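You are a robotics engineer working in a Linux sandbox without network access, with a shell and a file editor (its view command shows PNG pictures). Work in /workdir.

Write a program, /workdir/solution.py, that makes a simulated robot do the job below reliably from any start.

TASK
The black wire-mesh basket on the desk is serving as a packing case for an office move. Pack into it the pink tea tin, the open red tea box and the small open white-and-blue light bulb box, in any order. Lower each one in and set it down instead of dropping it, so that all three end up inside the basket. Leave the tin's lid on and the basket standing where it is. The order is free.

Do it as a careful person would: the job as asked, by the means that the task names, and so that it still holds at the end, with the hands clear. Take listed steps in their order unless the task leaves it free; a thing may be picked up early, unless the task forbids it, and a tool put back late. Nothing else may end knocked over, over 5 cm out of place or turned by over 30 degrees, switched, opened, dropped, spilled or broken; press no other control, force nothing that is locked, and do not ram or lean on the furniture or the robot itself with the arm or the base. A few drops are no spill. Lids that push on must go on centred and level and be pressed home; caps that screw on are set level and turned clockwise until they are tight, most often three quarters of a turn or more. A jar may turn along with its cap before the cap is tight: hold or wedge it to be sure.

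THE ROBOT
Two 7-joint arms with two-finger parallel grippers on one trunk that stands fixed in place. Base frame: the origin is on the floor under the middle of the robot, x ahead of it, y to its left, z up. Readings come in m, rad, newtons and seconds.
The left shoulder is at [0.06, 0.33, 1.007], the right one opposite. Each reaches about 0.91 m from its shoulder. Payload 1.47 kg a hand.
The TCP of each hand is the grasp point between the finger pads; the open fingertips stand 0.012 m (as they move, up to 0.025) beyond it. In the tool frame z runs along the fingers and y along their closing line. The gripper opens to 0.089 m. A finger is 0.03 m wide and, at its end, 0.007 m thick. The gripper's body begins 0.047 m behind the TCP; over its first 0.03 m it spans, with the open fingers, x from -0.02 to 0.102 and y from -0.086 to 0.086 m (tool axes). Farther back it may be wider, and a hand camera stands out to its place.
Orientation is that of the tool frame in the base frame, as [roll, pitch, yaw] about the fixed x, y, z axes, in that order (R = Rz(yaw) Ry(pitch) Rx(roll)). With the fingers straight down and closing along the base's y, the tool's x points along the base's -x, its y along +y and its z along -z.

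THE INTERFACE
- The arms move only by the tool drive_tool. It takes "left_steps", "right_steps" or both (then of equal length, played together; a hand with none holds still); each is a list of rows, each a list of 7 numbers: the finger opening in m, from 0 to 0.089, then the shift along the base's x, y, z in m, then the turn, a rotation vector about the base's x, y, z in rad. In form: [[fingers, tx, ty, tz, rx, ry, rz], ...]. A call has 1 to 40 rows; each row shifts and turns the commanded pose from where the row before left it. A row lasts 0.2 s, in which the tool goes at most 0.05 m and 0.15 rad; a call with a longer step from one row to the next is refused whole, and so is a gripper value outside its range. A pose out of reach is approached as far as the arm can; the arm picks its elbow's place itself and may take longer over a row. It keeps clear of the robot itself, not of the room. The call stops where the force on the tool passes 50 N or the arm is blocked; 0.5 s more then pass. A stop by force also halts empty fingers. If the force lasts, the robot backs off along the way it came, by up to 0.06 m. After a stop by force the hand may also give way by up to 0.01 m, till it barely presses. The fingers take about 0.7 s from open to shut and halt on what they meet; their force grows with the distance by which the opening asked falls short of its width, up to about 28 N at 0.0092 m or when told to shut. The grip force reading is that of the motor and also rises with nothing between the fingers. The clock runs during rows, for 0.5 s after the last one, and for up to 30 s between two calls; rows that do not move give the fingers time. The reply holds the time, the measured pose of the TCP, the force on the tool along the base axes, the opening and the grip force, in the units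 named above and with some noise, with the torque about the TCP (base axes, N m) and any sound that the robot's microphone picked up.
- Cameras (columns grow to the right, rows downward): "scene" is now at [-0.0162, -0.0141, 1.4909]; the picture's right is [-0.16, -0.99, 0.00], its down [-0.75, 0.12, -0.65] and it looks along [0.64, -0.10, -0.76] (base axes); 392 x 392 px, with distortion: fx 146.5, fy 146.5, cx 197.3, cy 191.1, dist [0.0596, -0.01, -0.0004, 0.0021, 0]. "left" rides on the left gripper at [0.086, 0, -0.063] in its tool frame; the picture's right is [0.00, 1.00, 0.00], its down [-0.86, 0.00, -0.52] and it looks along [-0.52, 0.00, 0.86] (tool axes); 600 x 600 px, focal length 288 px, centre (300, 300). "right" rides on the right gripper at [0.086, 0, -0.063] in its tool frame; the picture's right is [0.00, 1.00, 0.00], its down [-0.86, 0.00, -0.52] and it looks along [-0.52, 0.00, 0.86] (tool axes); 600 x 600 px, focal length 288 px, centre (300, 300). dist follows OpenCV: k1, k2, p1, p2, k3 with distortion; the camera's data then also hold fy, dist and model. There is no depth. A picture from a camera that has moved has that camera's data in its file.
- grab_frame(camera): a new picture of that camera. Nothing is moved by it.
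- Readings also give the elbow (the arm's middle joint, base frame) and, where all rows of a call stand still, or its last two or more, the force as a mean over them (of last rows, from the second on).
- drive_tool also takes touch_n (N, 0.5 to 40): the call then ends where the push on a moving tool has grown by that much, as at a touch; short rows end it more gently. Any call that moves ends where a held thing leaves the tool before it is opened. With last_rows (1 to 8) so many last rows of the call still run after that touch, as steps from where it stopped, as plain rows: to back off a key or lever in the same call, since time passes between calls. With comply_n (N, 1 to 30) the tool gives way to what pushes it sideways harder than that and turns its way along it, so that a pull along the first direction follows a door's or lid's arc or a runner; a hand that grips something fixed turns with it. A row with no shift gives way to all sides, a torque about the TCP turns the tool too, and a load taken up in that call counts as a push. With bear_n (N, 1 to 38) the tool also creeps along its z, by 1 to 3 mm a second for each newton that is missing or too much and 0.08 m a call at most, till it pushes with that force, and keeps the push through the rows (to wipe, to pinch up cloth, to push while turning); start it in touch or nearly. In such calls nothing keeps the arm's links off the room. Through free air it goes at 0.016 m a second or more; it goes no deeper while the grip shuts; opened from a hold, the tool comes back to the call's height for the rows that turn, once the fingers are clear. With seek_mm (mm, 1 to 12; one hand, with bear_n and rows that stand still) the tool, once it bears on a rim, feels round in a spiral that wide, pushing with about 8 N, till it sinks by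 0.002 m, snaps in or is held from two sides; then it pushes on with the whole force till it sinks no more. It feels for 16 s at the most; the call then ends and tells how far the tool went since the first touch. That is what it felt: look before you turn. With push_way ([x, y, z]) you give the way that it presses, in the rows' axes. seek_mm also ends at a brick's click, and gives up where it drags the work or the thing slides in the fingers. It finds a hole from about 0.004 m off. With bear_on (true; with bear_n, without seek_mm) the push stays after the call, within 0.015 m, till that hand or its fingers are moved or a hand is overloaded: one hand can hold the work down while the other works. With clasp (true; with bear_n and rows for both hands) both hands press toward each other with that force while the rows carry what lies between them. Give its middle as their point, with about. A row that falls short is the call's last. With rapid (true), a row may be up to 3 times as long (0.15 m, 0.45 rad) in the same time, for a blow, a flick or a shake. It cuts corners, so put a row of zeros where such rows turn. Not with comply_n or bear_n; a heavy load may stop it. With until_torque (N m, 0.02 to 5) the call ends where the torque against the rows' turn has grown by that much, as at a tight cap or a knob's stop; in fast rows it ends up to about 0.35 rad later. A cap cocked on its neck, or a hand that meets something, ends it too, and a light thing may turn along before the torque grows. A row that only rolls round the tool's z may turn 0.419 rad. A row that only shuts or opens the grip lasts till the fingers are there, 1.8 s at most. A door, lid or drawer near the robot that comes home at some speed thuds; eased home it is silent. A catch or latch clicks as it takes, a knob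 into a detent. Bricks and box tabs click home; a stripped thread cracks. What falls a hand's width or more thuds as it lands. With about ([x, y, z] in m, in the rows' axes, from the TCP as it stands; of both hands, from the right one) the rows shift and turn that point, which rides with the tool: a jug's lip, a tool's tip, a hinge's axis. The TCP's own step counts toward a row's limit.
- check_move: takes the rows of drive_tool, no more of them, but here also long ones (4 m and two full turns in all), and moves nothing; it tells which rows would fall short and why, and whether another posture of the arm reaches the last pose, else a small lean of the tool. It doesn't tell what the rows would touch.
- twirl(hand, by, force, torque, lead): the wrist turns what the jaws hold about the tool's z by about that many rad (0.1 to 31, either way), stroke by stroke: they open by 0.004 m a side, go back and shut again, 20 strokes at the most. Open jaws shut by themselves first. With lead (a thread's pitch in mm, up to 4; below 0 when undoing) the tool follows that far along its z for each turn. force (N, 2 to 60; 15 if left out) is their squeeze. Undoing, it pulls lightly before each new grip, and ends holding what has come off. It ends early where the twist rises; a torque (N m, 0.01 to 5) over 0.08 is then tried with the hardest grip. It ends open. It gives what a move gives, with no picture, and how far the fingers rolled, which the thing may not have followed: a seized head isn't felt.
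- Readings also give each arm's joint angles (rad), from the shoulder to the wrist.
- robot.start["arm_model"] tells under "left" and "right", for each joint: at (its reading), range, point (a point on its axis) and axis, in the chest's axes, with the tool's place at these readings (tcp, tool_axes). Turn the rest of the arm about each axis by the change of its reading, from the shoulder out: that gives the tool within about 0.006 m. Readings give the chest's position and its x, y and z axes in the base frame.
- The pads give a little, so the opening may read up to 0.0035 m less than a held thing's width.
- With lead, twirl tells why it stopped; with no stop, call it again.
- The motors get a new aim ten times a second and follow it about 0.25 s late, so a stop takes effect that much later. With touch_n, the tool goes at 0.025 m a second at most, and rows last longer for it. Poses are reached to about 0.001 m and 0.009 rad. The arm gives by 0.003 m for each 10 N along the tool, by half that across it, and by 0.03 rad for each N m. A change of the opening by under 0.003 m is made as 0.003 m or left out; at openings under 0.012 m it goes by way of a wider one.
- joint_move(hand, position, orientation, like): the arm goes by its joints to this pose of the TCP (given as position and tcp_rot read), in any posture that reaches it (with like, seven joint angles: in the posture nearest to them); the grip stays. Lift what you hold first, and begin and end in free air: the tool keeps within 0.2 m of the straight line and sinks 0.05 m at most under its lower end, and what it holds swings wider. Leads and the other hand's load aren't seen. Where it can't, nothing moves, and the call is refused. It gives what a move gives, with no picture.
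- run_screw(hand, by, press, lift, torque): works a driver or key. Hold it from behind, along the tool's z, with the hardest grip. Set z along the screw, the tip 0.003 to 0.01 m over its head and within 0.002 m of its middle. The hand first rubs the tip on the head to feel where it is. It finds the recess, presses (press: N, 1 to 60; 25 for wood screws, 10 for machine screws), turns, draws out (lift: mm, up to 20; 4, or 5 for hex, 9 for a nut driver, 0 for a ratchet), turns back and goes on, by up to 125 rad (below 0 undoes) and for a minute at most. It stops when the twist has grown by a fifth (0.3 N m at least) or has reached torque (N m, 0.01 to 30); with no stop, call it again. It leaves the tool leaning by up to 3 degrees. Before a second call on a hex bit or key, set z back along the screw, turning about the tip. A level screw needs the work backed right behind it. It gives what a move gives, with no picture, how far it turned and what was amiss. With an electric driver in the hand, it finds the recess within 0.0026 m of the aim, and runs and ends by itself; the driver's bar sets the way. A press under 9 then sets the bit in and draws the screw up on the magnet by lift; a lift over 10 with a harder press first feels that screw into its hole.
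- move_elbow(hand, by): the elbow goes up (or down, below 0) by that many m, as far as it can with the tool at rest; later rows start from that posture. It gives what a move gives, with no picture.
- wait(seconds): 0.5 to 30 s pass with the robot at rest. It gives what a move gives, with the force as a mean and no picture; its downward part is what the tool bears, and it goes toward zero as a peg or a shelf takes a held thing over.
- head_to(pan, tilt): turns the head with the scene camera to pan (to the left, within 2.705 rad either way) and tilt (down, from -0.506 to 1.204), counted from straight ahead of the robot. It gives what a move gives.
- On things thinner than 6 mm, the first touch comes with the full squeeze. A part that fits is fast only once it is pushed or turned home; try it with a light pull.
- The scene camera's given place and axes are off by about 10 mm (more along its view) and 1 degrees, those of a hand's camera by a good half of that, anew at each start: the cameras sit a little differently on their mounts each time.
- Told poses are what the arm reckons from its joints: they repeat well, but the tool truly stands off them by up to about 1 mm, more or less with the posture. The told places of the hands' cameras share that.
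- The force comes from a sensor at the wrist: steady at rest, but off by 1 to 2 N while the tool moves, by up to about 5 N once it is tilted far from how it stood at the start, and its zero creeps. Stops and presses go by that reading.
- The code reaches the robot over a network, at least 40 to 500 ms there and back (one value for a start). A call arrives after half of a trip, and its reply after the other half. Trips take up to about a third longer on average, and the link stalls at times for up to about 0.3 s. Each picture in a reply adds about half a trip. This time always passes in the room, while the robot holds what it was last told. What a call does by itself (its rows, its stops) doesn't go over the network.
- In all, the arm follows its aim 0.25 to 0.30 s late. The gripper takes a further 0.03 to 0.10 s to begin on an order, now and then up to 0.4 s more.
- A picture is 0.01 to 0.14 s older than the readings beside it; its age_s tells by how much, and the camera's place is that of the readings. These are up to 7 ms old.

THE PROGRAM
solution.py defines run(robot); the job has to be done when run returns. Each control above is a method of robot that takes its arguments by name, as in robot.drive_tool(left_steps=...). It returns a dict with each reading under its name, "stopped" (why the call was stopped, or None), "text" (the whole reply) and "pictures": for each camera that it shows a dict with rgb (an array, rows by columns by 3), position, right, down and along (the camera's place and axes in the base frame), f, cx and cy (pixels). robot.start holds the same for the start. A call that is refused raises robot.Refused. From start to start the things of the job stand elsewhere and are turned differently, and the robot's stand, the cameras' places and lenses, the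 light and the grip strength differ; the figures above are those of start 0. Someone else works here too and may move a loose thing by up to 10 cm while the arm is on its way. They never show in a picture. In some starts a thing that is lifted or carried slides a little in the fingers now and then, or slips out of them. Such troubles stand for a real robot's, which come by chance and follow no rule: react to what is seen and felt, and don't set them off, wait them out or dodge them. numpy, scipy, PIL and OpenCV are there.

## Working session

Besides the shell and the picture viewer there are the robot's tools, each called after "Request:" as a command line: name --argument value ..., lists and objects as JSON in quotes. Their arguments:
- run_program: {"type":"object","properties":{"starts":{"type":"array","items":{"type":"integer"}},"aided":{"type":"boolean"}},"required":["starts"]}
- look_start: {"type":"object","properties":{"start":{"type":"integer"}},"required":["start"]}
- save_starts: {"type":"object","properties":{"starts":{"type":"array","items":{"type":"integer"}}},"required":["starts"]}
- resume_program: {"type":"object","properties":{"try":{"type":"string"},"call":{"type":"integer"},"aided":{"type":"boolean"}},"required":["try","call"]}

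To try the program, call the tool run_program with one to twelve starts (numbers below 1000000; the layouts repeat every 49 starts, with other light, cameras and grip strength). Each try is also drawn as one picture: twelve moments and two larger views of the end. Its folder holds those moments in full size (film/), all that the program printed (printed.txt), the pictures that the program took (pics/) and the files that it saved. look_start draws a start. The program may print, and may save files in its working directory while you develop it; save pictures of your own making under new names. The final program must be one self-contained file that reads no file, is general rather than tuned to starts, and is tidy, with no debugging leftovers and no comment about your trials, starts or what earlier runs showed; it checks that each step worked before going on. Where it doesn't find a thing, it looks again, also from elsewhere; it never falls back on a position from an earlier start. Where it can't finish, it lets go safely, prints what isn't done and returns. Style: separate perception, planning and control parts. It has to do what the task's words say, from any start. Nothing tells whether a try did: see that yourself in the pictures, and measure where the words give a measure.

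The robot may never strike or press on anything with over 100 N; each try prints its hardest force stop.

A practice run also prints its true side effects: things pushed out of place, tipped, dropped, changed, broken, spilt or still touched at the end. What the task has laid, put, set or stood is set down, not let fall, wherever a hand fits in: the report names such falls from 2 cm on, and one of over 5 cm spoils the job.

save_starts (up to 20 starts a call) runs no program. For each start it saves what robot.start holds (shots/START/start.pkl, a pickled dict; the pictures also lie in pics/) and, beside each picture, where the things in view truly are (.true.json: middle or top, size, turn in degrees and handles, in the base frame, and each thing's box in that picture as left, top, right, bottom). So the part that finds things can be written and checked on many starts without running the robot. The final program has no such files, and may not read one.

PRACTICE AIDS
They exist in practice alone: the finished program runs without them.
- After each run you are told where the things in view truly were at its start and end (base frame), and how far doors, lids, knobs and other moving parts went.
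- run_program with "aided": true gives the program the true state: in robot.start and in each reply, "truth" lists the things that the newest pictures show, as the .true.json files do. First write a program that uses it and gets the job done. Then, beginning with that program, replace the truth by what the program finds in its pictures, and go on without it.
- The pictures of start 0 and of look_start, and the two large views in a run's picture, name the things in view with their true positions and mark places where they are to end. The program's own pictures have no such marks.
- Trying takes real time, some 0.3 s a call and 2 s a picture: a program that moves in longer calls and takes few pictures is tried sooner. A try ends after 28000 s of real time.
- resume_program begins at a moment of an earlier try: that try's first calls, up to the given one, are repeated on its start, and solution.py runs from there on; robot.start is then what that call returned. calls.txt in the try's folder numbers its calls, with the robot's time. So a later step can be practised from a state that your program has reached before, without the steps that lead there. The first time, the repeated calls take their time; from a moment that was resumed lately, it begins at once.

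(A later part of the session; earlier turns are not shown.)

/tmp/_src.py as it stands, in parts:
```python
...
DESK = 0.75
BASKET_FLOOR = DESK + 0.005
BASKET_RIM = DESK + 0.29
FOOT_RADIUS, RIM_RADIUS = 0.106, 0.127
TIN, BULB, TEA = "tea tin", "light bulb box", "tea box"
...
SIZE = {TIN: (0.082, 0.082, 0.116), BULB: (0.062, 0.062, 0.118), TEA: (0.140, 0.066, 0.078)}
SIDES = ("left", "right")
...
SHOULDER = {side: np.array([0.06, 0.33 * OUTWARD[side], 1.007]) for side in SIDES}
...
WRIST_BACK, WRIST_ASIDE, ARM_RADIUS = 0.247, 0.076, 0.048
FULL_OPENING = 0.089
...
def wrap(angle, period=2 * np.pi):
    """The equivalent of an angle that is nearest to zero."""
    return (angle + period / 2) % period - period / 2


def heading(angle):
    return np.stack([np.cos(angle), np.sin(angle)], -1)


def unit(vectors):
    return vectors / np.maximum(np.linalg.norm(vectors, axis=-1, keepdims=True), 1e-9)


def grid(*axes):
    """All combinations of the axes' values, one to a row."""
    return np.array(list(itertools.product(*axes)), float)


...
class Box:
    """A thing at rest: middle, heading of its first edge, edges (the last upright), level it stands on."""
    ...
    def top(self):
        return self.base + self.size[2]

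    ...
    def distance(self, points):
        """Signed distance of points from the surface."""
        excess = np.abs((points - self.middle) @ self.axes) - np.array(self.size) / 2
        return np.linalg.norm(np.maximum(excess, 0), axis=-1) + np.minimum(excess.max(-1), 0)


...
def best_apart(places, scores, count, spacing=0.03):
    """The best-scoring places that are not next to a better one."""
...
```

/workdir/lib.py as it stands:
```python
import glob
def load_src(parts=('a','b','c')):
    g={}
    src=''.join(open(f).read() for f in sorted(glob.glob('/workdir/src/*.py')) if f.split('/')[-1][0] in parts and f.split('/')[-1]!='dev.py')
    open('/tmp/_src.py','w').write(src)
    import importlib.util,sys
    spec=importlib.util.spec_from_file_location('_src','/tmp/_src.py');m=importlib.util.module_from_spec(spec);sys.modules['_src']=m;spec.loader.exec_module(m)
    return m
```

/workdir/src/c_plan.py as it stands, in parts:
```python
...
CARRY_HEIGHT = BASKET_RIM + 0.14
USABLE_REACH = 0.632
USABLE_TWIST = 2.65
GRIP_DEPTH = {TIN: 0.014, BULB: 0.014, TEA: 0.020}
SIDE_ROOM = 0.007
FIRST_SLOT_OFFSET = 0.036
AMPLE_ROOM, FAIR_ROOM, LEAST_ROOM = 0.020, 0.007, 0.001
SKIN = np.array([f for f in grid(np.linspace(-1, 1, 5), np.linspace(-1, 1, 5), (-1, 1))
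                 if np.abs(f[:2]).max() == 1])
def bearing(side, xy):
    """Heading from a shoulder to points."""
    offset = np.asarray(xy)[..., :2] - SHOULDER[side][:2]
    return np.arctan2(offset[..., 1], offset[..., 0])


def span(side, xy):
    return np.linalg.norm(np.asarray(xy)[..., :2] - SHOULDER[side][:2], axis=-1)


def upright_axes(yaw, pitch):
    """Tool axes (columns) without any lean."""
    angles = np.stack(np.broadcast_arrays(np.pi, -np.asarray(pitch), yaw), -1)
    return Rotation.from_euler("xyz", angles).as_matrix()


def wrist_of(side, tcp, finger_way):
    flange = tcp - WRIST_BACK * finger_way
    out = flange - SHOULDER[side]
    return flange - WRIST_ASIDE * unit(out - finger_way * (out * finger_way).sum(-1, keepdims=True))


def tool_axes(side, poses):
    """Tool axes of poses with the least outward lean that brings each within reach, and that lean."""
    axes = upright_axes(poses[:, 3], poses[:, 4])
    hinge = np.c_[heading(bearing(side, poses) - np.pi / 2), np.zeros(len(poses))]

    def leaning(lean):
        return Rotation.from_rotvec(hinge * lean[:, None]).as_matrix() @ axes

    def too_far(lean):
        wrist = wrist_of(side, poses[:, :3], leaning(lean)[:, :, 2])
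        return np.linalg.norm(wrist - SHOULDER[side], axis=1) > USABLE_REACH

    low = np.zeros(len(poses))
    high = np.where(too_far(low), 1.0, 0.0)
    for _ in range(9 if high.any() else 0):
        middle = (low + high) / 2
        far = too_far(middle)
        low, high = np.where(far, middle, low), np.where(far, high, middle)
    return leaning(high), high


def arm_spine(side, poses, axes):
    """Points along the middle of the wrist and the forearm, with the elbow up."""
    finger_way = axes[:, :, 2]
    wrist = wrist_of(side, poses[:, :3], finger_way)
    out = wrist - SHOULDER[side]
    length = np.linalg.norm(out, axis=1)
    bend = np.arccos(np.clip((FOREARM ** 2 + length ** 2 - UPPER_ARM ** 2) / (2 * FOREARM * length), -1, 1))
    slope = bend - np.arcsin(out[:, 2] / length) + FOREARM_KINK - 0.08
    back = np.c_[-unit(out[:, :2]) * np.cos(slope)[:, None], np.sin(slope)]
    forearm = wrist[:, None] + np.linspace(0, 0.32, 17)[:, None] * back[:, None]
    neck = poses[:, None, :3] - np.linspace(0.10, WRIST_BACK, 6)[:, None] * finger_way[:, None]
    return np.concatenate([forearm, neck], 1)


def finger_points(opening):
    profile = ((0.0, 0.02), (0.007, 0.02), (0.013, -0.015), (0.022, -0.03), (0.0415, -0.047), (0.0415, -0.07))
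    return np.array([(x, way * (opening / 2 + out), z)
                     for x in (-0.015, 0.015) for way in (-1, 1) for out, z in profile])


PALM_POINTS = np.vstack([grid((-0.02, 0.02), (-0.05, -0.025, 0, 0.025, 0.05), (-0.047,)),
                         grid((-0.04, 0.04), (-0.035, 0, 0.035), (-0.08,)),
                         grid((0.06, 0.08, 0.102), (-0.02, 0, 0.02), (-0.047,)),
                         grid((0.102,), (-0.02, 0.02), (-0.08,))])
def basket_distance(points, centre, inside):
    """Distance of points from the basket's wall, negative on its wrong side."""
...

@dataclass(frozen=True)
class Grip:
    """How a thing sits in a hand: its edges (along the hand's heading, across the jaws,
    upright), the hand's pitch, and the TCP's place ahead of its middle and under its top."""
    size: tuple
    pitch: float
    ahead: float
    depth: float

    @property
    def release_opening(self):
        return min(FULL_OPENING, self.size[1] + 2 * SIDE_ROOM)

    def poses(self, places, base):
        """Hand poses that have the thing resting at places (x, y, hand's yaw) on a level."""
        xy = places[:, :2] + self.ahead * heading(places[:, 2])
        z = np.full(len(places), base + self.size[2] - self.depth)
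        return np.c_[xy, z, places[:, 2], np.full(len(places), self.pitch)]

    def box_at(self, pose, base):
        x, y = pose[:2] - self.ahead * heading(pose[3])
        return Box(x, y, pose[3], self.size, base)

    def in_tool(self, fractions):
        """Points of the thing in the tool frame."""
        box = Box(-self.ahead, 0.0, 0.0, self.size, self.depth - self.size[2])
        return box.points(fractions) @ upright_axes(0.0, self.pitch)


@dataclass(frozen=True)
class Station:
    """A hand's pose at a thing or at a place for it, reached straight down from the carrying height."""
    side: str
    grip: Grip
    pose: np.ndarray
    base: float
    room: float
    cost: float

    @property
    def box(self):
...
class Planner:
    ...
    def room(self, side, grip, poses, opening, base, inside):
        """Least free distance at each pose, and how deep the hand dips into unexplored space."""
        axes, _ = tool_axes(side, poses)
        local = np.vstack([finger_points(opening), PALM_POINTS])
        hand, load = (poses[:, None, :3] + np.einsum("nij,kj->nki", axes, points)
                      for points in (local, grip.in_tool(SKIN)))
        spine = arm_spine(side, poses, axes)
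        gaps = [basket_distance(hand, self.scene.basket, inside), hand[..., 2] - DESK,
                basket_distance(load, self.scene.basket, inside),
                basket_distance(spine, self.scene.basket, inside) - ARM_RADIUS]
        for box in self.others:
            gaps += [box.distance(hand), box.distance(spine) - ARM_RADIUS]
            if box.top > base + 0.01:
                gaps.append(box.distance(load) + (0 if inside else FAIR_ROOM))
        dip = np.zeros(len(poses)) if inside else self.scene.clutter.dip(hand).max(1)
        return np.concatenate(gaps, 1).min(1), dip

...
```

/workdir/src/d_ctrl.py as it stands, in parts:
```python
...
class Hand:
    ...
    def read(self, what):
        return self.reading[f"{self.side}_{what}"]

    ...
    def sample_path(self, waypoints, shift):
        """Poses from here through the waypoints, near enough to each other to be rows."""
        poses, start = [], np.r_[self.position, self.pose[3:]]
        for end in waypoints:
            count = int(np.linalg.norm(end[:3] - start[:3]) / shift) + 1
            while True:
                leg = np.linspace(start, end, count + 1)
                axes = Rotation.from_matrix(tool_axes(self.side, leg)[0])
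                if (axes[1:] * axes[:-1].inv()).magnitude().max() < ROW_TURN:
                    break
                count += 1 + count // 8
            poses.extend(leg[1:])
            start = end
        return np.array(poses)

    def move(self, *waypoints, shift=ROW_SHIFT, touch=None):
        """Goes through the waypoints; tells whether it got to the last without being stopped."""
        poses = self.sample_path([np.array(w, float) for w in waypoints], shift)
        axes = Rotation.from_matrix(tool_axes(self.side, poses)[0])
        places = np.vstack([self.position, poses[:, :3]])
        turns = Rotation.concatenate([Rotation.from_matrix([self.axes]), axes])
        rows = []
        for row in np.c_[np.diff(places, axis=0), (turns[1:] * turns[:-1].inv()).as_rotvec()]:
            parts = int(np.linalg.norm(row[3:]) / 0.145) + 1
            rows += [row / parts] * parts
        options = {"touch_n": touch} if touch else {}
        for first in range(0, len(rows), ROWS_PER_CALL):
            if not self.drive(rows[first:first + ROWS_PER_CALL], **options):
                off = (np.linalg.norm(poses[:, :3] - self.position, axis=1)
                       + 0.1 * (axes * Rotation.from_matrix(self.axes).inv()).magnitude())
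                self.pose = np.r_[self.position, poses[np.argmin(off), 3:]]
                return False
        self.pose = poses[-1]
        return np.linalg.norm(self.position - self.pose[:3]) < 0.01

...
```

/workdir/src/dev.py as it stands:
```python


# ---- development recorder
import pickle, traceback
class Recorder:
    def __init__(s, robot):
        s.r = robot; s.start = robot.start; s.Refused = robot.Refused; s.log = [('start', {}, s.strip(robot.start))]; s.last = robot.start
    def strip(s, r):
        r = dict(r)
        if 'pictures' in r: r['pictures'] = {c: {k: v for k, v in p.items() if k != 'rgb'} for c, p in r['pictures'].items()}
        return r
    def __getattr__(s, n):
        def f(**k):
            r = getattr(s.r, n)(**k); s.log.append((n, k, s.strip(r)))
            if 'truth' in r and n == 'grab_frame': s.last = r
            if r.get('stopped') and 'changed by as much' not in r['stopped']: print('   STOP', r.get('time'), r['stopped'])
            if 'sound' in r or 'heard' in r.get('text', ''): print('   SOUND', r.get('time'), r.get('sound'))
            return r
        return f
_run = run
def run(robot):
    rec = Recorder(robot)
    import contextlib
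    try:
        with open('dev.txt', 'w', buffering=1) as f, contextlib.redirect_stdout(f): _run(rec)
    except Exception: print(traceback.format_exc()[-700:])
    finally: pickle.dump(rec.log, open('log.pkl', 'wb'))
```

```bash
cd /workdir; python3 - <<'E'
s=open('src/c_plan.py').read()
s=s.replace('''USABLE_TWIST = 2.65
GRIP_DEPTH = {TIN: 0.014, BULB: 0.014, TEA: 0.020}
''','''USABLE_TWIST = 2.85
DEEP_GRIP, SHALLOW_GRIP = 0.024, 0.015
STRAIGHT_RISE, SWERVE_RISE = 0.045, 0.08
RELAY_COST = 2.0
''')
a=s.index("@dataclass(frozen=True)\nclass Grip")
s=s[:a]+'''@dataclass(frozen=True)
class Grip:
    """How a thing sits in a hand: its edges (along the hand's heading, across the jaws,
    upright), the hand's pitch, and the TCP's place ahead of its middle and under its top."""
    size: tuple
    pitch: float
    ahead: float
    depth: float

    @property
    def snug_opening(self):
        return min(FULL_OPENING, self.size[1] + 2 * SIDE_ROOM)

    @property
    def own_box(self):
        return Box(-self.ahead, 0.0, 0.0, self.size, self.depth - self.size[2])

    @property
    def fits_palm(self):
        return self.own_box.distance(PALM_POINTS @ upright_axes(0.0, self.pitch).T).min() > FAIR_ROOM

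    def poses(self, places, base):
        """Hand poses that have the thing resting at places (x, y, hand's yaw) on a level."""
        xy = places[:, :2] + self.ahead * heading(places[:, 2])
        z = np.full(len(places), base + self.size[2] - self.depth)
        return np.c_[xy, z, places[:, 2], np.full(len(places), self.pitch)]

    def in_tool(self, fractions):
        """Points of the thing in the tool frame."""
        return self.own_box.points(fractions) @ upright_axes(0.0, self.pitch)


@dataclass(frozen=True)
class Station:
    """A hand's pose at a thing or at a place for it. The way up from it begins straight
    and then swerves by so much in x and y."""
    side: str
    grip: Grip
    pose: np.ndarray
    opening: float
    swerve: np.ndarray
    room: float = 0.0
    cost: float = 0.0

    @property
    def box(self):
        x, y = self.pose[:2] - self.grip.ahead * heading(self.pose[3])
        return Box(x, y, self.pose[3], self.grip.size, self.pose[2] + self.grip.depth - self.grip.size[2])

    def risen(self, rise):
        aside = self.swerve * np.clip((rise - STRAIGHT_RISE) / SWERVE_RISE, 0, 1)
        return self.pose + np.r_[aside, rise, 0, 0]

    @property
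    def overhead(self):
        return self.risen(CARRY_HEIGHT - self.pose[2])

    @property
    def way_up(self):
        return [self.risen(STRAIGHT_RISE), self.risen(STRAIGHT_RISE + SWERVE_RISE), self.overhead]

    def following(self, old, new):
        """The same station for a thing that has turned out to stand a little differently."""
        turn = new.yaw - old.yaw
        xy = new.xy + self.grip.ahead * heading(self.pose[3] + turn)
        return replace(self, pose=np.r_[xy, self.pose[2], self.pose[3] + turn, self.pose[4]])


def raised(pose, z):
    return np.r_[pose[:2], z, pose[3:]]


def by_cost(stations):
    return sorted(stations, key=lambda station: station.cost)


def plan_cost(plan):
    return sum(station.cost for station in plan) if plan else np.inf


class Planner:
    """Chooses grips and places that keep hand, arm and load clear of all that the scene knows of."""

    def __init__(self, scene, name):
        self.scene, self.name = scene, name
        self.others = [box for other, box in scene.boxes.items() if other != name]
        self.packed = [box for box in self.others if scene.in_basket(box)]
        self.slots = {}

    def room(self, side, grip, poses, opening, base):
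        """Least free distance at each pose, and how deep the hand dips into the clutter."""
        inside = base > DESK + 0.002
        axes, _ = tool_axes(side, poses)
        local = np.vstack([finger_points(opening), PALM_POINTS])
        hand, load = (poses[:, None, :3] + np.einsum("nij,kj->nki", axes, points)
                      for points in (local, grip.in_tool(SKIN)))
        spine = arm_spine(side, poses, axes)
        brush = 0.0 if inside else 0.012
        gaps = [basket_distance(hand, self.scene.basket, inside), hand[..., 2] - DESK + 0.008,
                basket_distance(load, self.scene.basket, inside) + brush,
                basket_distance(spine, self.scene.basket, inside) - ARM_RADIUS]
        for box in self.others:
            gaps += [box.distance(hand), box.distance(spine) - ARM_RADIUS]
            if box.top > base + 0.01:
                gaps.append(box.distance(load) + brush)
        dip = np.zeros(len(poses)) if inside else self.scene.clutter.dip(hand).max(1)
        return np.concatenate(gaps, 1).min(1), dip

    def stations(self, side, grip, places, base, opening, swerve=np.zeros(2), keep=6):
        """The best of the places (x, y, yaw) as stations, each judged over its whole way down."""
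        twist = wrap(places[:, 2] - bearing(side, places))
        poses = grip.poses(np.c_[places[:, :2], bearing(side, places) + twist], base)
        usable = ~out_of_reach(side, poses + [0, 0, STRAIGHT_RISE, 0, 0]) & (np.abs(twist) < USABLE_TWIST)
        poses, twist = poses[usable], twist[usable]
        if not len(poses):
            return []
        room, _ = self.room(side, grip, poses, opening, base)
        found = []
        for i in [i for i in np.argsort(-room)[:keep] if room[i] > LEAST_ROOM]:
            station = Station(side, grip, poses[i], opening, swerve)
            way = np.array([station.risen(rise) for rise in np.arange(0, CARRY_HEIGHT - poses[i, 2], 0.02)])
            rooms, dips = self.room(side, grip, way, opening, base)
            cost = (100 * max(AMPLE_ROOM - rooms.min(), 0) + 200 * max(FAIR_ROOM - rooms.min(), 0)
                    + 20 * dips.max() + 1.5 * abs(grip.pitch) + 25 * (DEEP_GRIP - grip.depth)
                    + 0.5 * max(abs(twist[i]) - 1.8, 0) + 5 * max(abs(twist[i]) - 2.6, 0)
                    + 5 * max(span(side, poses[i]) - 0.6, 0) + 4 * self.scene.mishaps_near(side, poses[i]))
            if rooms.min() > LEAST_ROOM:
                found.append(replace(station, room=rooms.min(), cost=cost))
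        return by_cost(found)

    def grasps(self, box, awkward):
        """The ways of taking a thing, the best first. Awkward ones are steep, off its middle or askew."""
        away = box.xy - self.scene.basket
        swerve = unit(away) * 0.04 * (FOOT_RADIUS < np.linalg.norm(away) < 0.24)
        found = []
        for quarter in (0, 1):
            size = (box.size[quarter], box.size[1 - quarter], box.size[2])
            spare = FULL_OPENING - size[1]
            if spare < 0.006:
                continue
            if awkward:
                off = min(size[0] / 2 - 0.018, 0.035)
                grips = itertools.product(np.linspace(-0.75, 0.75, 7), (-off, off), (SHALLOW_GRIP,))
                skews = (0.0, -0.2, 0.2, -0.36, 0.36)[:1 + 2 * (spare > 0.02) + 2 * (spare > 0.025)]
            else:
                grips = itertools.product(np.linspace(-0.5, 0.5, 5), (0.010,), (DEEP_GRIP, SHALLOW_GRIP))
                skews = (0.0,)
            for grip in filter(lambda grip: grip.fits_palm, (Grip(size, *g) for g in grips)):
                for side, skew in itertools.product(SIDES, skews):
                    opening = min(grip.snug_opening + 0.04 * abs(skew) + 0.02 * (not awkward), FULL_OPENING)
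                    places = np.array([(box.x, box.y, box.yaw + skew + (quarter + half) * np.pi / 2) for half in (0, 2)])
                    found += [replace(station, cost=station.cost + 0.6 * awkward + 3 * abs(skew))
                              for station in self.stations(side, grip, places, box.base, opening, swerve)]
        return by_cost(found)

    def floor_places(self):
        """Places on the basket's floor; the first thing goes to one side and leaves the other free."""
        centre = self.scene.basket
        if self.packed:
            steps = np.arange(-0.06, 0.061, 0.004)
            offsets = np.array([o for o in grid(steps, steps) if 0.035 < np.hypot(*o) < 0.062])
            spots = np.c_[centre + offsets, np.zeros(len(offsets))]
            offsets = offsets[np.min([box.distance(spots + [0, 0, box.middle[2]]) for box in self.packed], 0) > 0.033]
            return np.array([(*(centre + o), np.arctan2(-o[1], -o[0]) + turn)
                             for o in offsets for turn in np.linspace(-0.3, 0.3, 7)]).reshape(-1, 3)
        nearest = min(SIDES, key=lambda side: span(side, centre))
        yaws = bearing(nearest, centre) + grid((-1, 1), np.linspace(1.2, 1.94, 5)).prod(1)
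        return np.c_[centre - FIRST_SLOT_OFFSET * heading(yaws), yaws]

    def top_places(self):
        """Places on the highest of the packed things, well within its upper face, and their level."""
        level = max(box.top for box in self.packed)
        support = max((box for box in self.packed if box.top > level - 0.008), key=lambda box: min(box.size[:2]))
        inward = self.scene.basket - support.xy
        xy = support.xy + unit(inward) * min(np.linalg.norm(inward), min(support.size[:2]) / 2 - 0.023)
        return np.array([(*xy, support.yaw + eighth * np.pi / 4) for eighth in range(8)]), level

    def slot(self, side, grip):
        """The best station for setting the held thing down in the basket, or None.
        What stands tall goes on the floor; a low thing may also go on top of the others."""
        if (side, grip) not in self.slots:
            levels = [(self.floor_places(), BASKET_FLOOR)]
            if self.packed and (self.name == TEA or grip.size[2] < max(grip.size)):
                places, level = self.top_places()
                levels += [(places, level)] * bool(level + grip.size[2] < BASKET_RIM)
            found = [station for places, base in levels if len(places)
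                     for station in self.stations(side, grip, places, base, grip.snug_opening)]
            self.slots[side, grip] = min(found, key=lambda station: station.cost, default=None)
        return self.slots[side, grip]

    def direct(self, grasps):
        """The best (grasp, slot) with which one arm packs the thing, or None."""
        best = None
        for grasp in grasps[:24]:
            slot = grasp.cost < plan_cost(best) and self.slot(grasp.side, grasp.grip)
            if slot and plan_cost((grasp, slot)) < plan_cost(best):
                best = grasp, slot
        return best

    def desk_spots(self, side, packer, size, near):
        """Free spots of the desk that both arms reach, the handiest first."""
        spots = grid(np.arange(0.36, 0.72, 0.02), np.arange(-0.6, 0.61, 0.02))
        radius = np.hypot(*size[:2]) / 2
        spans = np.stack([span(side, spots), span(packer, spots)])
        from_basket = np.linalg.norm(spots - self.scene.basket, axis=1) - radius
        from_things = np.min([np.ones(len(spots))] + [
            box.distance(np.c_[spots, np.full(len(spots), box.middle[2])]) for box in self.others], 0) - radius
        inland = self.scene.clutter.inland(spots)
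        free = ((spans.max(0) < 0.72) & (spans.min(0) > 0.33) & (from_basket > 0.14) & (from_things > 0.03)
                & (inland > 0.06) & (self.scene.clutter.bare_round(spots) > radius))
        cost = (np.maximum(spans.max(0) - 0.6, 0) + np.maximum(0.21 - from_basket, 0) + np.maximum(0.09 - from_things, 0)
                + 0.6 * np.maximum(0.11 - inland, 0) + 0.03 * np.linalg.norm(spots - near, axis=1))
        return best_apart(spots[free], -cost[free], 5, 0.035)

    def staging(self, side, grip, near):
        """(station, cost from there on) at which to leave the held thing on the desk for easier packing."""
        best = None, np.inf
        for packer in sorted(SIDES, key=lambda arm: span(arm, self.scene.basket)):
            for spot in self.desk_spots(side, packer, grip.size, near):
                middle = (bearing(side, spot) + bearing(packer, spot)) / 2
                places = np.array([(*spot, middle + turn) for turn in np.linspace(-2.4, 2.4, 9)])
                for station in self.stations(side, grip, places, DESK, FULL_OPENING, keep=9)[:3]:
                    cost = station.cost + plan_cost(self.direct(self.grasps(station.box, False)))
                    best = min(best, (station, cost), key=lambda option: option[1])
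                if best[1] < 2.0:
                    return best
        return best

    def next_move(self, box):
        """(grasp, whether to go straight into the basket); the grasp is None if there is no way."""
        grasps = self.grasps(box, False)
        if not grasps or grasps[0].cost > 1.5:
            grasps = by_cost(grasps + self.grasps(box, True))
        direct = self.direct(grasps)
        best = plan_cost(direct), direct and direct[0], True
        for side in SIDES:
            for grasp in [grasp for grasp in grasps if grasp.side == side][:2]:
                if grasp.cost + RELAY_COST < best[0]:
                    onward = self.staging(side, grasp.grip, box.xy)[1]
                    best = min(best, (grasp.cost + RELAY_COST + onward, grasp, False), key=lambda option: option[0])
                    if onward < np.inf:
                        break
        return best[1:]
'''
a=s.index("def tool_axes(");b=s.index("def arm_spine")
s=s[:a]+'''def out_of_reach(side, poses, axes=None):
    axes = upright_axes(poses[:, 3], poses[:, 4]) if axes is None else axes
    return np.linalg.norm(wrist_of(side, poses[:, :3], axes[:, :, 2]) - SHOULDER[side], axis=1) > USABLE_REACH


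def tool_axes(side, poses):
    """Tool axes of poses, with the least outward lean that brings each within reach."""
    axes = upright_axes(poses[:, 3], poses[:, 4])
    far = np.flatnonzero(out_of_reach(side, poses, axes))
    if len(far):
        leans = np.linspace(0.01, 1.0, 100)
        hinges = np.c_[heading(bearing(side, poses[far]) - np.pi / 2), np.zeros(len(far))]
        turns = Rotation.from_rotvec((hinges[:, None] * leans[:, None]).reshape(-1, 3)).as_matrix()
        leaning = turns @ np.repeat(axes[far], len(leans), 0)
        still_far = out_of_reach(side, np.repeat(poses[far], len(leans), 0), leaning).reshape(len(far), -1)
        still_far[:, -1] = False
        axes[far] = leaning.reshape(len(far), -1, 3, 3)[np.arange(len(far)), still_far.argmin(1)]
    return axes


'''+s[b:]
s=s.replace("        axes, _ = tool_axes(side, poses)\n","        axes = tool_axes(side, poses)\n")
open('src/c_plan.py','w').write(s)
s=open('src/d_ctrl.py').read()
s=s.replace("tool_axes(self.side, leg)[0]","tool_axes(self.side, leg)").replace("tool_axes(self.side, poses)[0]","tool_axes(self.side, poses)")
open('src/d_ctrl.py','w').write(s)
E
cat > tplan.py <<'E'
import pickle,sys,time,numpy as np
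from lib import load_src
M=load_src();L=pickle.load(open('layouts.pkl','rb'))
class Cl:
    def __init__(s,e): s.e=e;s.flask=np.array([e+0.33,-0.70])
    def dip(s,p): return np.where(np.linalg.norm(p[...,:2]-s.flask,axis=-1)<0.05,np.maximum(0,0.95-p[...,2]),0)
    def inland(s,p): return p[...,0]-s.e
    def bare_round(s,p): return np.minimum(s.e+0.37-p[:,0],0.62-np.abs(p[:,1]))
class Sc:
    def __init__(s,l): s.basket=l['basket'];s.clutter=Cl(l['edge']);s.boxes={n:M.Box(*b,M.SIZE[n]) for n,b in l['boxes'].items()}
    def in_basket(s,b): return b.base>M.DESK+0.002
    def mishaps_near(s,*a): return 0
def pack(sc,n):
    out=''
    for k in range(4):
        t=time.time();pl=M.Planner(sc,n);g,direct=pl.next_move(sc.boxes[n])
        if g is None: return out+' NOPLAN',False
        s=pl.slot(g.side,g.grip) if direct else pl.staging(g.side,g.grip,g.pose[:2])[0]
        out+=f" [{g.side[0]}{'>' if direct else '~'} p{g.grip.pitch:+.2f} d{g.grip.depth*1000:.0f} a{g.grip.ahead*1000:.0f} r{g.room*1000:.0f}/{s.room*1000:.0f}"+('' if direct else f" @{s.box.x:.2f},{s.box.y:.2f}")+f" {time.time()-t:.0f}s]"
        sc.boxes[n]=s.box
        if direct: return out,True
    return out+' LOOP',False
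if __name__=='__main__':
    for s in list(L)[int(sys.argv[1])::2]:
        sc=Sc(L[s]);print(s,' |'.join(pack(sc,n)[0] for n in M.PACKING_ORDER),flush=True)
E
cat > par.sh <<'E'
#!/bin/bash
export OMP_NUM_THREADS=1 OPENBLAS_NUM_THREADS=1
python3 "$1" 0 "${@:2}" > /tmp/f0 2>&1 & (sleep 1; python3 "$1" 1 "${@:2}" > /tmp/f1 2>&1); wait; cat /tmp/f0 /tmp/f1
E
chmod +x par.sh; time ./par.sh tplan.py | sort -n
```

```text
0  [r> p+0.00 d24 a10 r36/16 0s] | [l> p+0.00 d15 a10 r91/13 0s] | [r> p+0.00 d24 a10 r42/18 0s]
1  [r~ p+0.00 d24 a10 r80/65 @0.54,-0.04 1s] [l> p+0.00 d24 a10 r77/16 0s] | [l> p+0.00 d24 a10 r82/14 0s] | [r~ p+0.00 d24 a10 r42/42 @0.52,-0.06 0s] [l> p+0.00 d24 a10 r42/18 0s]
2  [r> p+0.00 d24 a10 r36/16 0s] | [r> p+0.00 d24 a10 r82/15 0s] | [r> p+0.00 d24 a10 r42/18 0s]
3  [r> p+0.00 d15 a10 r57/16 0s] | [l> p+0.00 d24 a10 r82/15 0s] | [r> p+0.00 d24 a10 r42/18 0s]
4  [r> p+0.00 d24 a10 r45/16 0s] | [l~ p+0.00 d24 a10 r82/75 @0.48,0.08 1s] [r> p+0.00 d24 a10 r75/14 0s] | [r> p+0.00 d24 a10 r42/18 0s]
5  [r> p+0.00 d15 a10 r74/16 0s] | [l> p+0.00 d24 a10 r82/15 0s] | [r> p+0.00 d24 a10 r42/18 0s]
6  [r~ p+0.00 d24 a10 r80/29 @0.48,0.06 0s] [l> p+0.00 d24 a10 r34/16 0s] | [l> p+0.00 d24 a10 r37/15 0s] | [l> p+0.00 d24 a10 r39/18 0s]
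7  [r~ p+0.00 d24 a10 r72/51 @0.50,-0.08 1s] [l> p+0.00 d24 a10 r80/16 0s] | [l> p+0.00 d24 a10 r82/15 0s] | [r~ p+0.00 d24 a10 r42/42 @0.48,-0.10 0s] [l> p+0.00 d24 a10 r42/18 0s]
8  [r> p+0.00 d24 a10 r38/16 0s] | [l~ p+0.00 d24 a10 r82/33 @0.48,0.12 1s] [r> p+0.00 d24 a10 r80/15 0s] | [r> p+0.00 d24 a10 r42/18 0s]
9  [r> p+0.00 d24 a10 r80/16 0s] | [l> p+0.00 d24 a10 r82/14 0s] | [r> p+0.00 d24 a10 r42/18 0s]
10  [r~ p+0.00 d24 a10 r80/39 @0.48,0.02 1s] [l> p+0.00 d24 a10 r33/16 0s] | [l> p+0.00 d24 a10 r13/15 0s] | [l> p+0.00 d24 a10 r42/18 0s]
11  [r> p+0.00 d24 a10 r24/16 0s] | [l> p+0.00 d15 a10 r91/13 0s] | [r> p+0.00 d24 a10 r42/18 0s]
12  [r> p+0.00 d24 a10 r27/16 0s] | [l> p+0.00 d24 a10 r82/9 1s] | [r> p+0.00 d24 a10 r42/18 0s]
13  [r> p+0.00 d24 a10 r80/16 0s] | [l> p+0.00 d15 a10 r42/14 0s] | [r> p+0.00 d24 a10 r42/18 0s]
14  [r> p+0.00 d24 a10 r31/16 0s] | [r> p+0.00 d24 a10 r42/14 0s] | [r> p+0.00 d24 a10 r42/18 0s]
15  [r> p+0.00 d24 a10 r54/16 0s] | [l> p+0.00 d15 a10 r91/14 0s] | [r> p+0.00 d24 a10 r42/18 0s]
16  [r~ p+0.00 d24 a10 r32/74 @0.54,-0.02 1s] [l> p+0.00 d24 a10 r80/16 0s] | [l> p+0.00 d24 a10 r67/14 0s] | [r~ p+0.00 d24 a10 r42/42 @0.52,-0.04 0s] [l> p+0.00 d24 a10 r42/18 0s]
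17  [r> p+0.00 d24 a10 r25/16 0s] | [l~ p+0.00 d24 a10 r82/25 @0.48,0.12 1s] [r> p+0.00 d24 a10 r73/15 0s] | [r> p+0.00 d24 a10 r42/18 0s]
18  [r> p+0.00 d24 a10 r27/16 0s] | [r> p+0.00 d24 a10 r72/15 0s] | [r> p+0.00 d24 a10 r42/18 0s]
19  [r~ p+0.00 d24 a10 r40/70 @0.56,0.00 1s] [l> p+0.00 d24 a10 r76/16 0s] | [l> p+0.00 d24 a10 r79/15 0s] | [l> p+0.00 d24 a10 r42/18 0s]
20  [r> p+0.00 d15 a10 r54/16 0s] | [l> p+0.00 d24 a10 r82/14 0s] | [r> p+0.25 d24 a10 r39/18 0s]
21  [r> p+0.00 d24 a10 r55/16 0s] | [l> p+0.00 d15 a10 r61/13 0s] | [r> p+0.00 d24 a10 r42/18 0s]
22  [r> p+0.00 d15 a10 r37/16 0s] | [l> p+0.00 d24 a10 r52/14 0s] | [l> p+0.00 d24 a10 r42/18 0s]
23  [r~ p+0.00 d24 a10 r69/58 @0.54,-0.08 1s] [l> p+0.00 d24 a10 r80/16 0s] | [l> p+0.00 d24 a10 r35/15 0s] | [r~ p+0.00 d24 a10 r42/42 @0.54,-0.10 0s] [l> p+0.00 d24 a10 r42/18 0s]
24  [r> p+0.00 d24 a10 r36/16 0s] | [l> p+0.00 d24 a10 r82/14 0s] | [r> p+0.00 d24 a10 r42/18 0s]
25  [r> p+0.00 d15 a10 r89/16 0s] | [l> p+0.00 d24 a10 r66/15 0s] | [r> p+0.00 d24 a10 r42/18 0s]
26  [r> p+0.00 d24 a10 r57/16 0s] | [r> p+0.00 d24 a10 r52/13 0s] | [r> p+0.00 d24 a10 r42/18 0s]
27  [r~ p+0.00 d24 a10 r36/29 @0.48,0.00 0s] [l> p+0.00 d24 a10 r35/16 0s] | [l> p+0.00 d24 a10 r25/15 0s] | [r~ p+0.00 d24 a10 r42/39 @0.48,-0.10 0s] [l> p+0.00 d24 a10 r39/18 0s]
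28  [r> p+0.00 d15 a10 r89/16 0s] | [l> p+0.00 d24 a10 r60/13 0s] | [r> p+0.00 d24 a10 r42/18 0s]
29  [r> p+0.00 d24 a10 r80/16 0s] | [l> p+0.00 d15 a10 r91/14 0s] | [r> p+0.00 d24 a10 r42/18 0s]
30  [r~ p+0.00 d24 a10 r53/51 @0.50,-0.08 1s] [l> p+0.00 d24 a10 r25/16 0s] | [l> p+0.00 d24 a10 r52/14 0s] | [r~ p+0.00 d24 a10 r42/42 @0.48,-0.10 0s] [l> p+0.00 d24 a10 r42/18 0s]
31  [r> p+0.00 d24 a10 r22/16 0s] | [l> p+0.00 d24 a10 r82/14 0s] | [l> p+0.00 d24 a10 r42/18 0s]
32  [r> p+0.00 d15 a10 r83/16 0s] | [l> p+0.00 d24 a10 r82/14 0s] | [l> p+0.00 d24 a10 r10/18 0s]
33  [r> p+0.00 d15 a10 r68/16 0s] | [l> p+0.00 d24 a10 r82/13 0s] | [r> p+0.00 d24 a10 r42/18 0s]
34  [l> p+0.00 d24 a10 r80/16 0s] | [l> p+0.00 d24 a10 r42/15 0s] | [l> p+0.00 d24 a10 r42/18 0s]
35  [r> p+0.00 d24 a10 r80/16 0s] | [l> p+0.00 d24 a10 r56/9 1s] | [r> p+0.00 d24 a10 r42/18 0s]
36  [r> p+0.00 d15 a10 r44/16 0s] | [l> p+0.00 d24 a10 r82/15 0s] | [r> p+0.25 d24 a10 r39/18 0s]
37  [r> p+0.00 d15 a10 r64/16 0s] | [l> p+0.00 d24 a10 r64/14 0s] | [r> p+0.00 d24 a10 r42/18 0s]
38  [r> p+0.00 d15 a10 r89/16 0s] | [l> p+0.00 d24 a10 r45/14 0s] | [r> p+0.00 d24 a10 r42/18 0s]
39  [r> p+0.00 d24 a10 r40/16 0s] | [l~ p+0.00 d24 a10 r82/49 @0.54,0.04 1s] [r> p+0.00 d24 a10 r78/14 0s] | [r> p+0.00 d24 a10 r42/18 0s]
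real	0m18.826s
user	0m32.657s
sys	0m0.815s
```

```bash
cd /workdir && ls && wc -l src/*.py && cat src/a_head.py src/b1_view.py
```

```text
cal.py
ds.py
exp1.py
exp2.py
exp3.py
explib.py
fk.py
layouts.pkl
lib.py
mock0.py
mont.py
mounts.pkl
par.sh
pics
runs
runs.py
shots
solution.py
src
start0
summ.py
t1.py
tclut.py
tfind.py
tfit.py
tplan.py
tring.py
tshape.py
util.py
viz
   98 src/a_head.py
  157 src/b1_view.py
  121 src/b2_fit.py
  106 src/b3_find.py
   40 src/b4_scene.py
  344 src/c_plan.py
   99 src/d_ctrl.py
   27 src/dev.py
   72 src/e_stub.py
 1064 total
"""Packs the tea tin, the light bulb box and the tea box into the mesh basket.

The tin and the bulb box are stood side by side on the basket's floor and the tea
box is laid on top of them, since the hand cannot bring the low tea box down to
the floor without the wrist meeting the rim. A thing that the packing arm cannot
reach is first set down, by the other arm, on a free part of the desk.

Parts: measures, perception, planning, control, the job.
"""
import itertools
from dataclasses import dataclass, replace
from functools import cached_property

import cv2
import numpy as np
from scipy import ndimage
from scipy.optimize import least_squares
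from scipy.spatial.transform import Rotation

# =============================================================================
# Measures (metres, radians, base frame)
# =============================================================================

DESK = 0.75
BASKET_FLOOR = DESK + 0.005
BASKET_RIM = DESK + 0.29
FOOT_RADIUS, RIM_RADIUS = 0.106, 0.127

TIN, BULB, TEA = "tea tin", "light bulb box", "tea box"
PACKING_ORDER = (TIN, BULB, TEA)
SIZE = {TIN: (0.082, 0.082, 0.116), BULB: (0.062, 0.062, 0.118), TEA: (0.140, 0.066, 0.078)}

SIDES = ("left", "right")
OUTWARD = {"left": 1.0, "right": -1.0}
SHOULDER = {side: np.array([0.06, 0.33 * OUTWARD[side], 1.007]) for side in SIDES}
UPPER_ARM, FOREARM, FOREARM_KINK = 0.2977, 0.3512, 0.22
WRIST_BACK, WRIST_ASIDE, ARM_RADIUS = 0.247, 0.076, 0.048
FULL_OPENING = 0.089
CAMERA_ON_TOOL = np.array([0.086, 0.0, -0.063])
CAMERA_AXES = np.array([[0.0, -0.855, -0.518], [1.0, 0.0, 0.0], [0.0, -0.518, 0.855]])


def wrap(angle, period=2 * np.pi):
    """The equivalent of an angle that is nearest to zero."""
    return (angle + period / 2) % period - period / 2


def heading(angle):
    return np.stack([np.cos(angle), np.sin(angle)], -1)


def unit(vectors):
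    return vectors / np.maximum(np.linalg.norm(vectors, axis=-1, keepdims=True), 1e-9)


def grid(*axes):
    """All combinations of the axes' values, one to a row."""
    return np.array(list(itertools.product(*axes)), float)


@dataclass(frozen=True)
class Box:
    """A thing at rest: middle, heading of its first edge, edges (the last upright), level it stands on."""
    x: float
    y: float
    yaw: float
    size: tuple
    base: float = DESK

    @property
    def xy(self):
        return np.array([self.x, self.y])

    @property
    def top(self):
        return self.base + self.size[2]

    @property
    def middle(self):
        return np.array([self.x, self.y, self.base + self.size[2] / 2])

    @property
    def axes(self):
        c, s = np.cos(self.yaw), np.sin(self.yaw)
        return np.array([[c, -s, 0], [s, c, 0], [0, 0, 1]])

    def points(self, fractions):
        """Points given in fractions (-1 to 1) of the half edges."""
        return self.middle + (fractions * np.array(self.size) / 2) @ self.axes.T

    def distance(self, points):
        """Signed distance of points from the surface."""
        excess = np.abs((points - self.middle) @ self.axes) - np.array(self.size) / 2
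        return np.linalg.norm(np.maximum(excess, 0), axis=-1) + np.minimum(excess.max(-1), 0)


CORNERS = grid((-1, 1), (-1, 1), (-1, 1))



# =============================================================================
# Perception
# =============================================================================

DESK_AREA = ((0.30, 1.15), (-1.0, 1.0))
FINGER_OUTLINE = ((0.0, 0.018), (0.008, 0.018), (0.015, -0.015), (0.038, -0.045), (0.0, -0.045))
PALM_ROW = 520
FAINT_EDGE = 0.06


def plane_points(area, step, z=DESK):
    """A level lattice of points; rows run along x, columns along y."""
    x, y = np.meshgrid(np.arange(*area[0], step), np.arange(*area[1], step), indexing="ij")
    return np.stack([x, y, np.full_like(x, z)], -1)


def pick(image, pixels):
    """An image's values at pixel positions of any shape; zero outside it."""
    flat = pixels.reshape(-1, 2).astype(np.float32)
    padded = np.vstack([flat, np.zeros((-len(flat) % 1024, 2), np.float32)]).reshape(-1, 1024, 2)
    values = cv2.remap(image, padded, None, cv2.INTER_LINEAR).reshape(-1, *image.shape[2:])
    return values[:len(flat)].reshape(pixels.shape[:-1] + image.shape[2:])


def ramp(values, low, high):
    return np.clip((values - low) / (high - low), 0, 1)


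def blur(image, sigma):
    return cv2.GaussianBlur(image, (0, 0), sigma)


class View:
    """A hand camera's picture, with the camera's place corrected by its seat on the mount."""

    def __init__(self, picture, gap=FULL_OPENING):
        self.rgb = picture["rgb"]
        self.focal = picture["f"]
        self.centre = np.array([picture["cx"], picture["cy"]]) - 0.5
        self.told_place = np.array(picture["position"], float)
        self.told_axes = np.stack([picture["right"], picture["down"], picture["along"]], 1)
        self.gap = gap
        self.seat(np.zeros(6))

    def seat(self, mount):
        self.place = self.told_place + self.told_axes @ mount[:3]
        self.axes = self.told_axes @ Rotation.from_rotvec(mount[3:]).as_matrix()

    def project(self, points):
        local = (points - self.place) @ self.axes
        return self.centre + self.focal * local[..., :2] / np.maximum(local[..., 2:], 1e-3)

    def on_desk(self, pixels):
        rays = np.c_[(pixels - self.centre) / self.focal, np.ones(len(pixels))] @ self.axes.T
        return self.place + rays * (DESK - self.place[2]) / np.minimum(rays[:, 2:], -1e-3)

    def from_tool(self, points):
        return self.told_place + (points - CAMERA_ON_TOOL) @ CAMERA_AXES @ self.told_axes.T

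    def blank(self, mask, points, margin=3):
        """Clears, in a mask, the outline of a convex body."""
        outline = cv2.convexHull(self.project(points).clip(-3000, 3000).astype(np.int32))
        cv2.fillConvexPoly(mask, outline, 0)
        cv2.polylines(mask, [outline], True, 0, 2 * margin)

    def past_fingers(self, margin=3):
        """Mask of what the hand itself does not cover."""
        mask = np.ones(self.rgb.shape[:2], np.uint8)
        mask[PALM_ROW:] = 0
        for way in (-1, 1):
            finger = np.array([(x, way * (self.gap / 2 + out), z) for x in (-0.016, 0.016) for out, z in FINGER_OUTLINE])
            self.blank(mask, self.from_tool(finger), margin)
        return mask

    @cached_property
    def tones(self):
        """Log brightness, red over green, and green over blue."""
        red, green, blue = cv2.split(np.log(blur(self.rgb.astype(np.float32), 0.8) + 6))
        return (red + green + blue) / 3, red - green, green - blue

    @cached_property
    def colours(self):
        """How far (0 to 1) each pixel is anything but desk wood, the tin's pink, and the tea box's red."""
        _, warm, yellow = self.tones
        rosy = ramp(warm - 0.7 * yellow, 0.15, 0.30)
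        wood = ramp(warm - 0.25 * yellow, 0.07, 0.16) * ramp(yellow, 0.05, 0.15) * (1 - rosy)
        red = ramp(warm, 0.75, 0.95)
        return cv2.merge([1 - wood, rosy * (1 - red) * (1 - ramp(yellow, 0.0, 0.12)), red])

    @cached_property
    def edges(self):
        """Strength (0 to 1) times the cosine and the sine of twice the direction across each edge."""
        across, down = (np.dstack([weight * cv2.Sobel(tone, -1, *way, scale=1 / 8)
                                   for weight, tone in zip((1.0, 2.0, 1.5), self.tones)]) for way in ((1, 0), (0, 1)))
        xx, yy, xy = (across * across).sum(2), (down * down).sum(2), (across * down).sum(2)
        return cv2.merge([xx - yy, 2 * xy]) / (xx + yy + FAINT_EDGE ** 2)[..., None]


def desk_matches(first, second, reach):
    """Pairs of desk points at which two views show the same bit of texture."""
    step, half = 0.002, 9
    points = plane_points(DESK_AREA, step)
    textures, shared = [], np.ones(points.shape[:2], np.uint8)
    for view in (first, second):
        pixels = view.project(points)
        shade = pick(np.log(view.rgb.mean(2, dtype=np.float32) + 8), pixels)
        textures.append(blur(shade, 0.8) - blur(shade, 5))
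        shared &= pick(view.past_fingers(25), pixels)
    shared = cv2.erode(shared, np.ones((21, 21), np.uint8), borderValue=0)
    wide = half + reach
    shared[:wide], shared[-wide:], shared[:, :wide], shared[:, -wide:] = 0, 0, 0, 0
    corners = cv2.goodFeaturesToTrack(textures[0], 150, 0.002, 8, mask=shared, blockSize=9)
    pairs = []
    for col, row in [] if corners is None else corners[:, 0].astype(int):
        fit = cv2.matchTemplate(textures[1][row - wide:row + wide + 1, col - wide:col + wide + 1],
                                textures[0][row - half:row + half + 1, col - half:col + half + 1],
                                cv2.TM_CCOEFF_NORMED)
        i, j = np.unravel_index(fit.argmax(), fit.shape)
        if fit[i, j] > 0.75 and 0 < min(i, j) and max(i, j) < 2 * reach:
            shift = [i + vertex(fit[i - 1:i + 2, j]) - reach, j + vertex(fit[i, j - 1:j + 2]) - reach, 0]
            pairs.append((points[row, col], points[row, col] + step * np.array(shift)))
    return np.array(pairs).reshape(-1, 2, 3)


def vertex(three):
    """Where the parabola through three evenly spaced values peaks, from the middle one."""
    return (three[0] - three[2]) / min(2 * (three[0] - 2 * three[1] + three[2]), -1e-9)


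def calibrate(views):
    """A camera's seat on its mount (shift, turn): the one at which its views agree about the desk top."""
    mount = np.zeros(6)
    for reach, tolerances in ((25, (0.01, 0.003, 0.001)), (5, (0.0005,))):
        matches = []
        for first, second in itertools.combinations(views, 2):
            pairs = desk_matches(first, second, reach)
            matches.append((first, second, first.project(pairs[:, 0]), second.project(pairs[:, 1])))

        def misfit(trial, tolerance):
            for view in views:
                view.seat(trial)
            errors = []
            for first, second, here, there in matches:
                spot = first.on_desk(here)
                error = (second.on_desk(there) - spot)[:, :2]
                across = unit(np.cross(second.place - first.place, spot - first.place)[:, :2])
                errors += [(error * across).sum(1), (error * across[:, ::-1] * [1, -1]).sum(1)]
            errors = np.concatenate(errors) / tolerance
            return np.r_[np.sign(errors) * np.sqrt(np.log1p(errors ** 2)), trial / 0.01]

        for tolerance in tolerances:
            mount = least_squares(misfit, mount, x_scale=0.01, args=(tolerance,), max_nfev=40).x
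        for view in views:
            view.seat(mount)
    return mount
```

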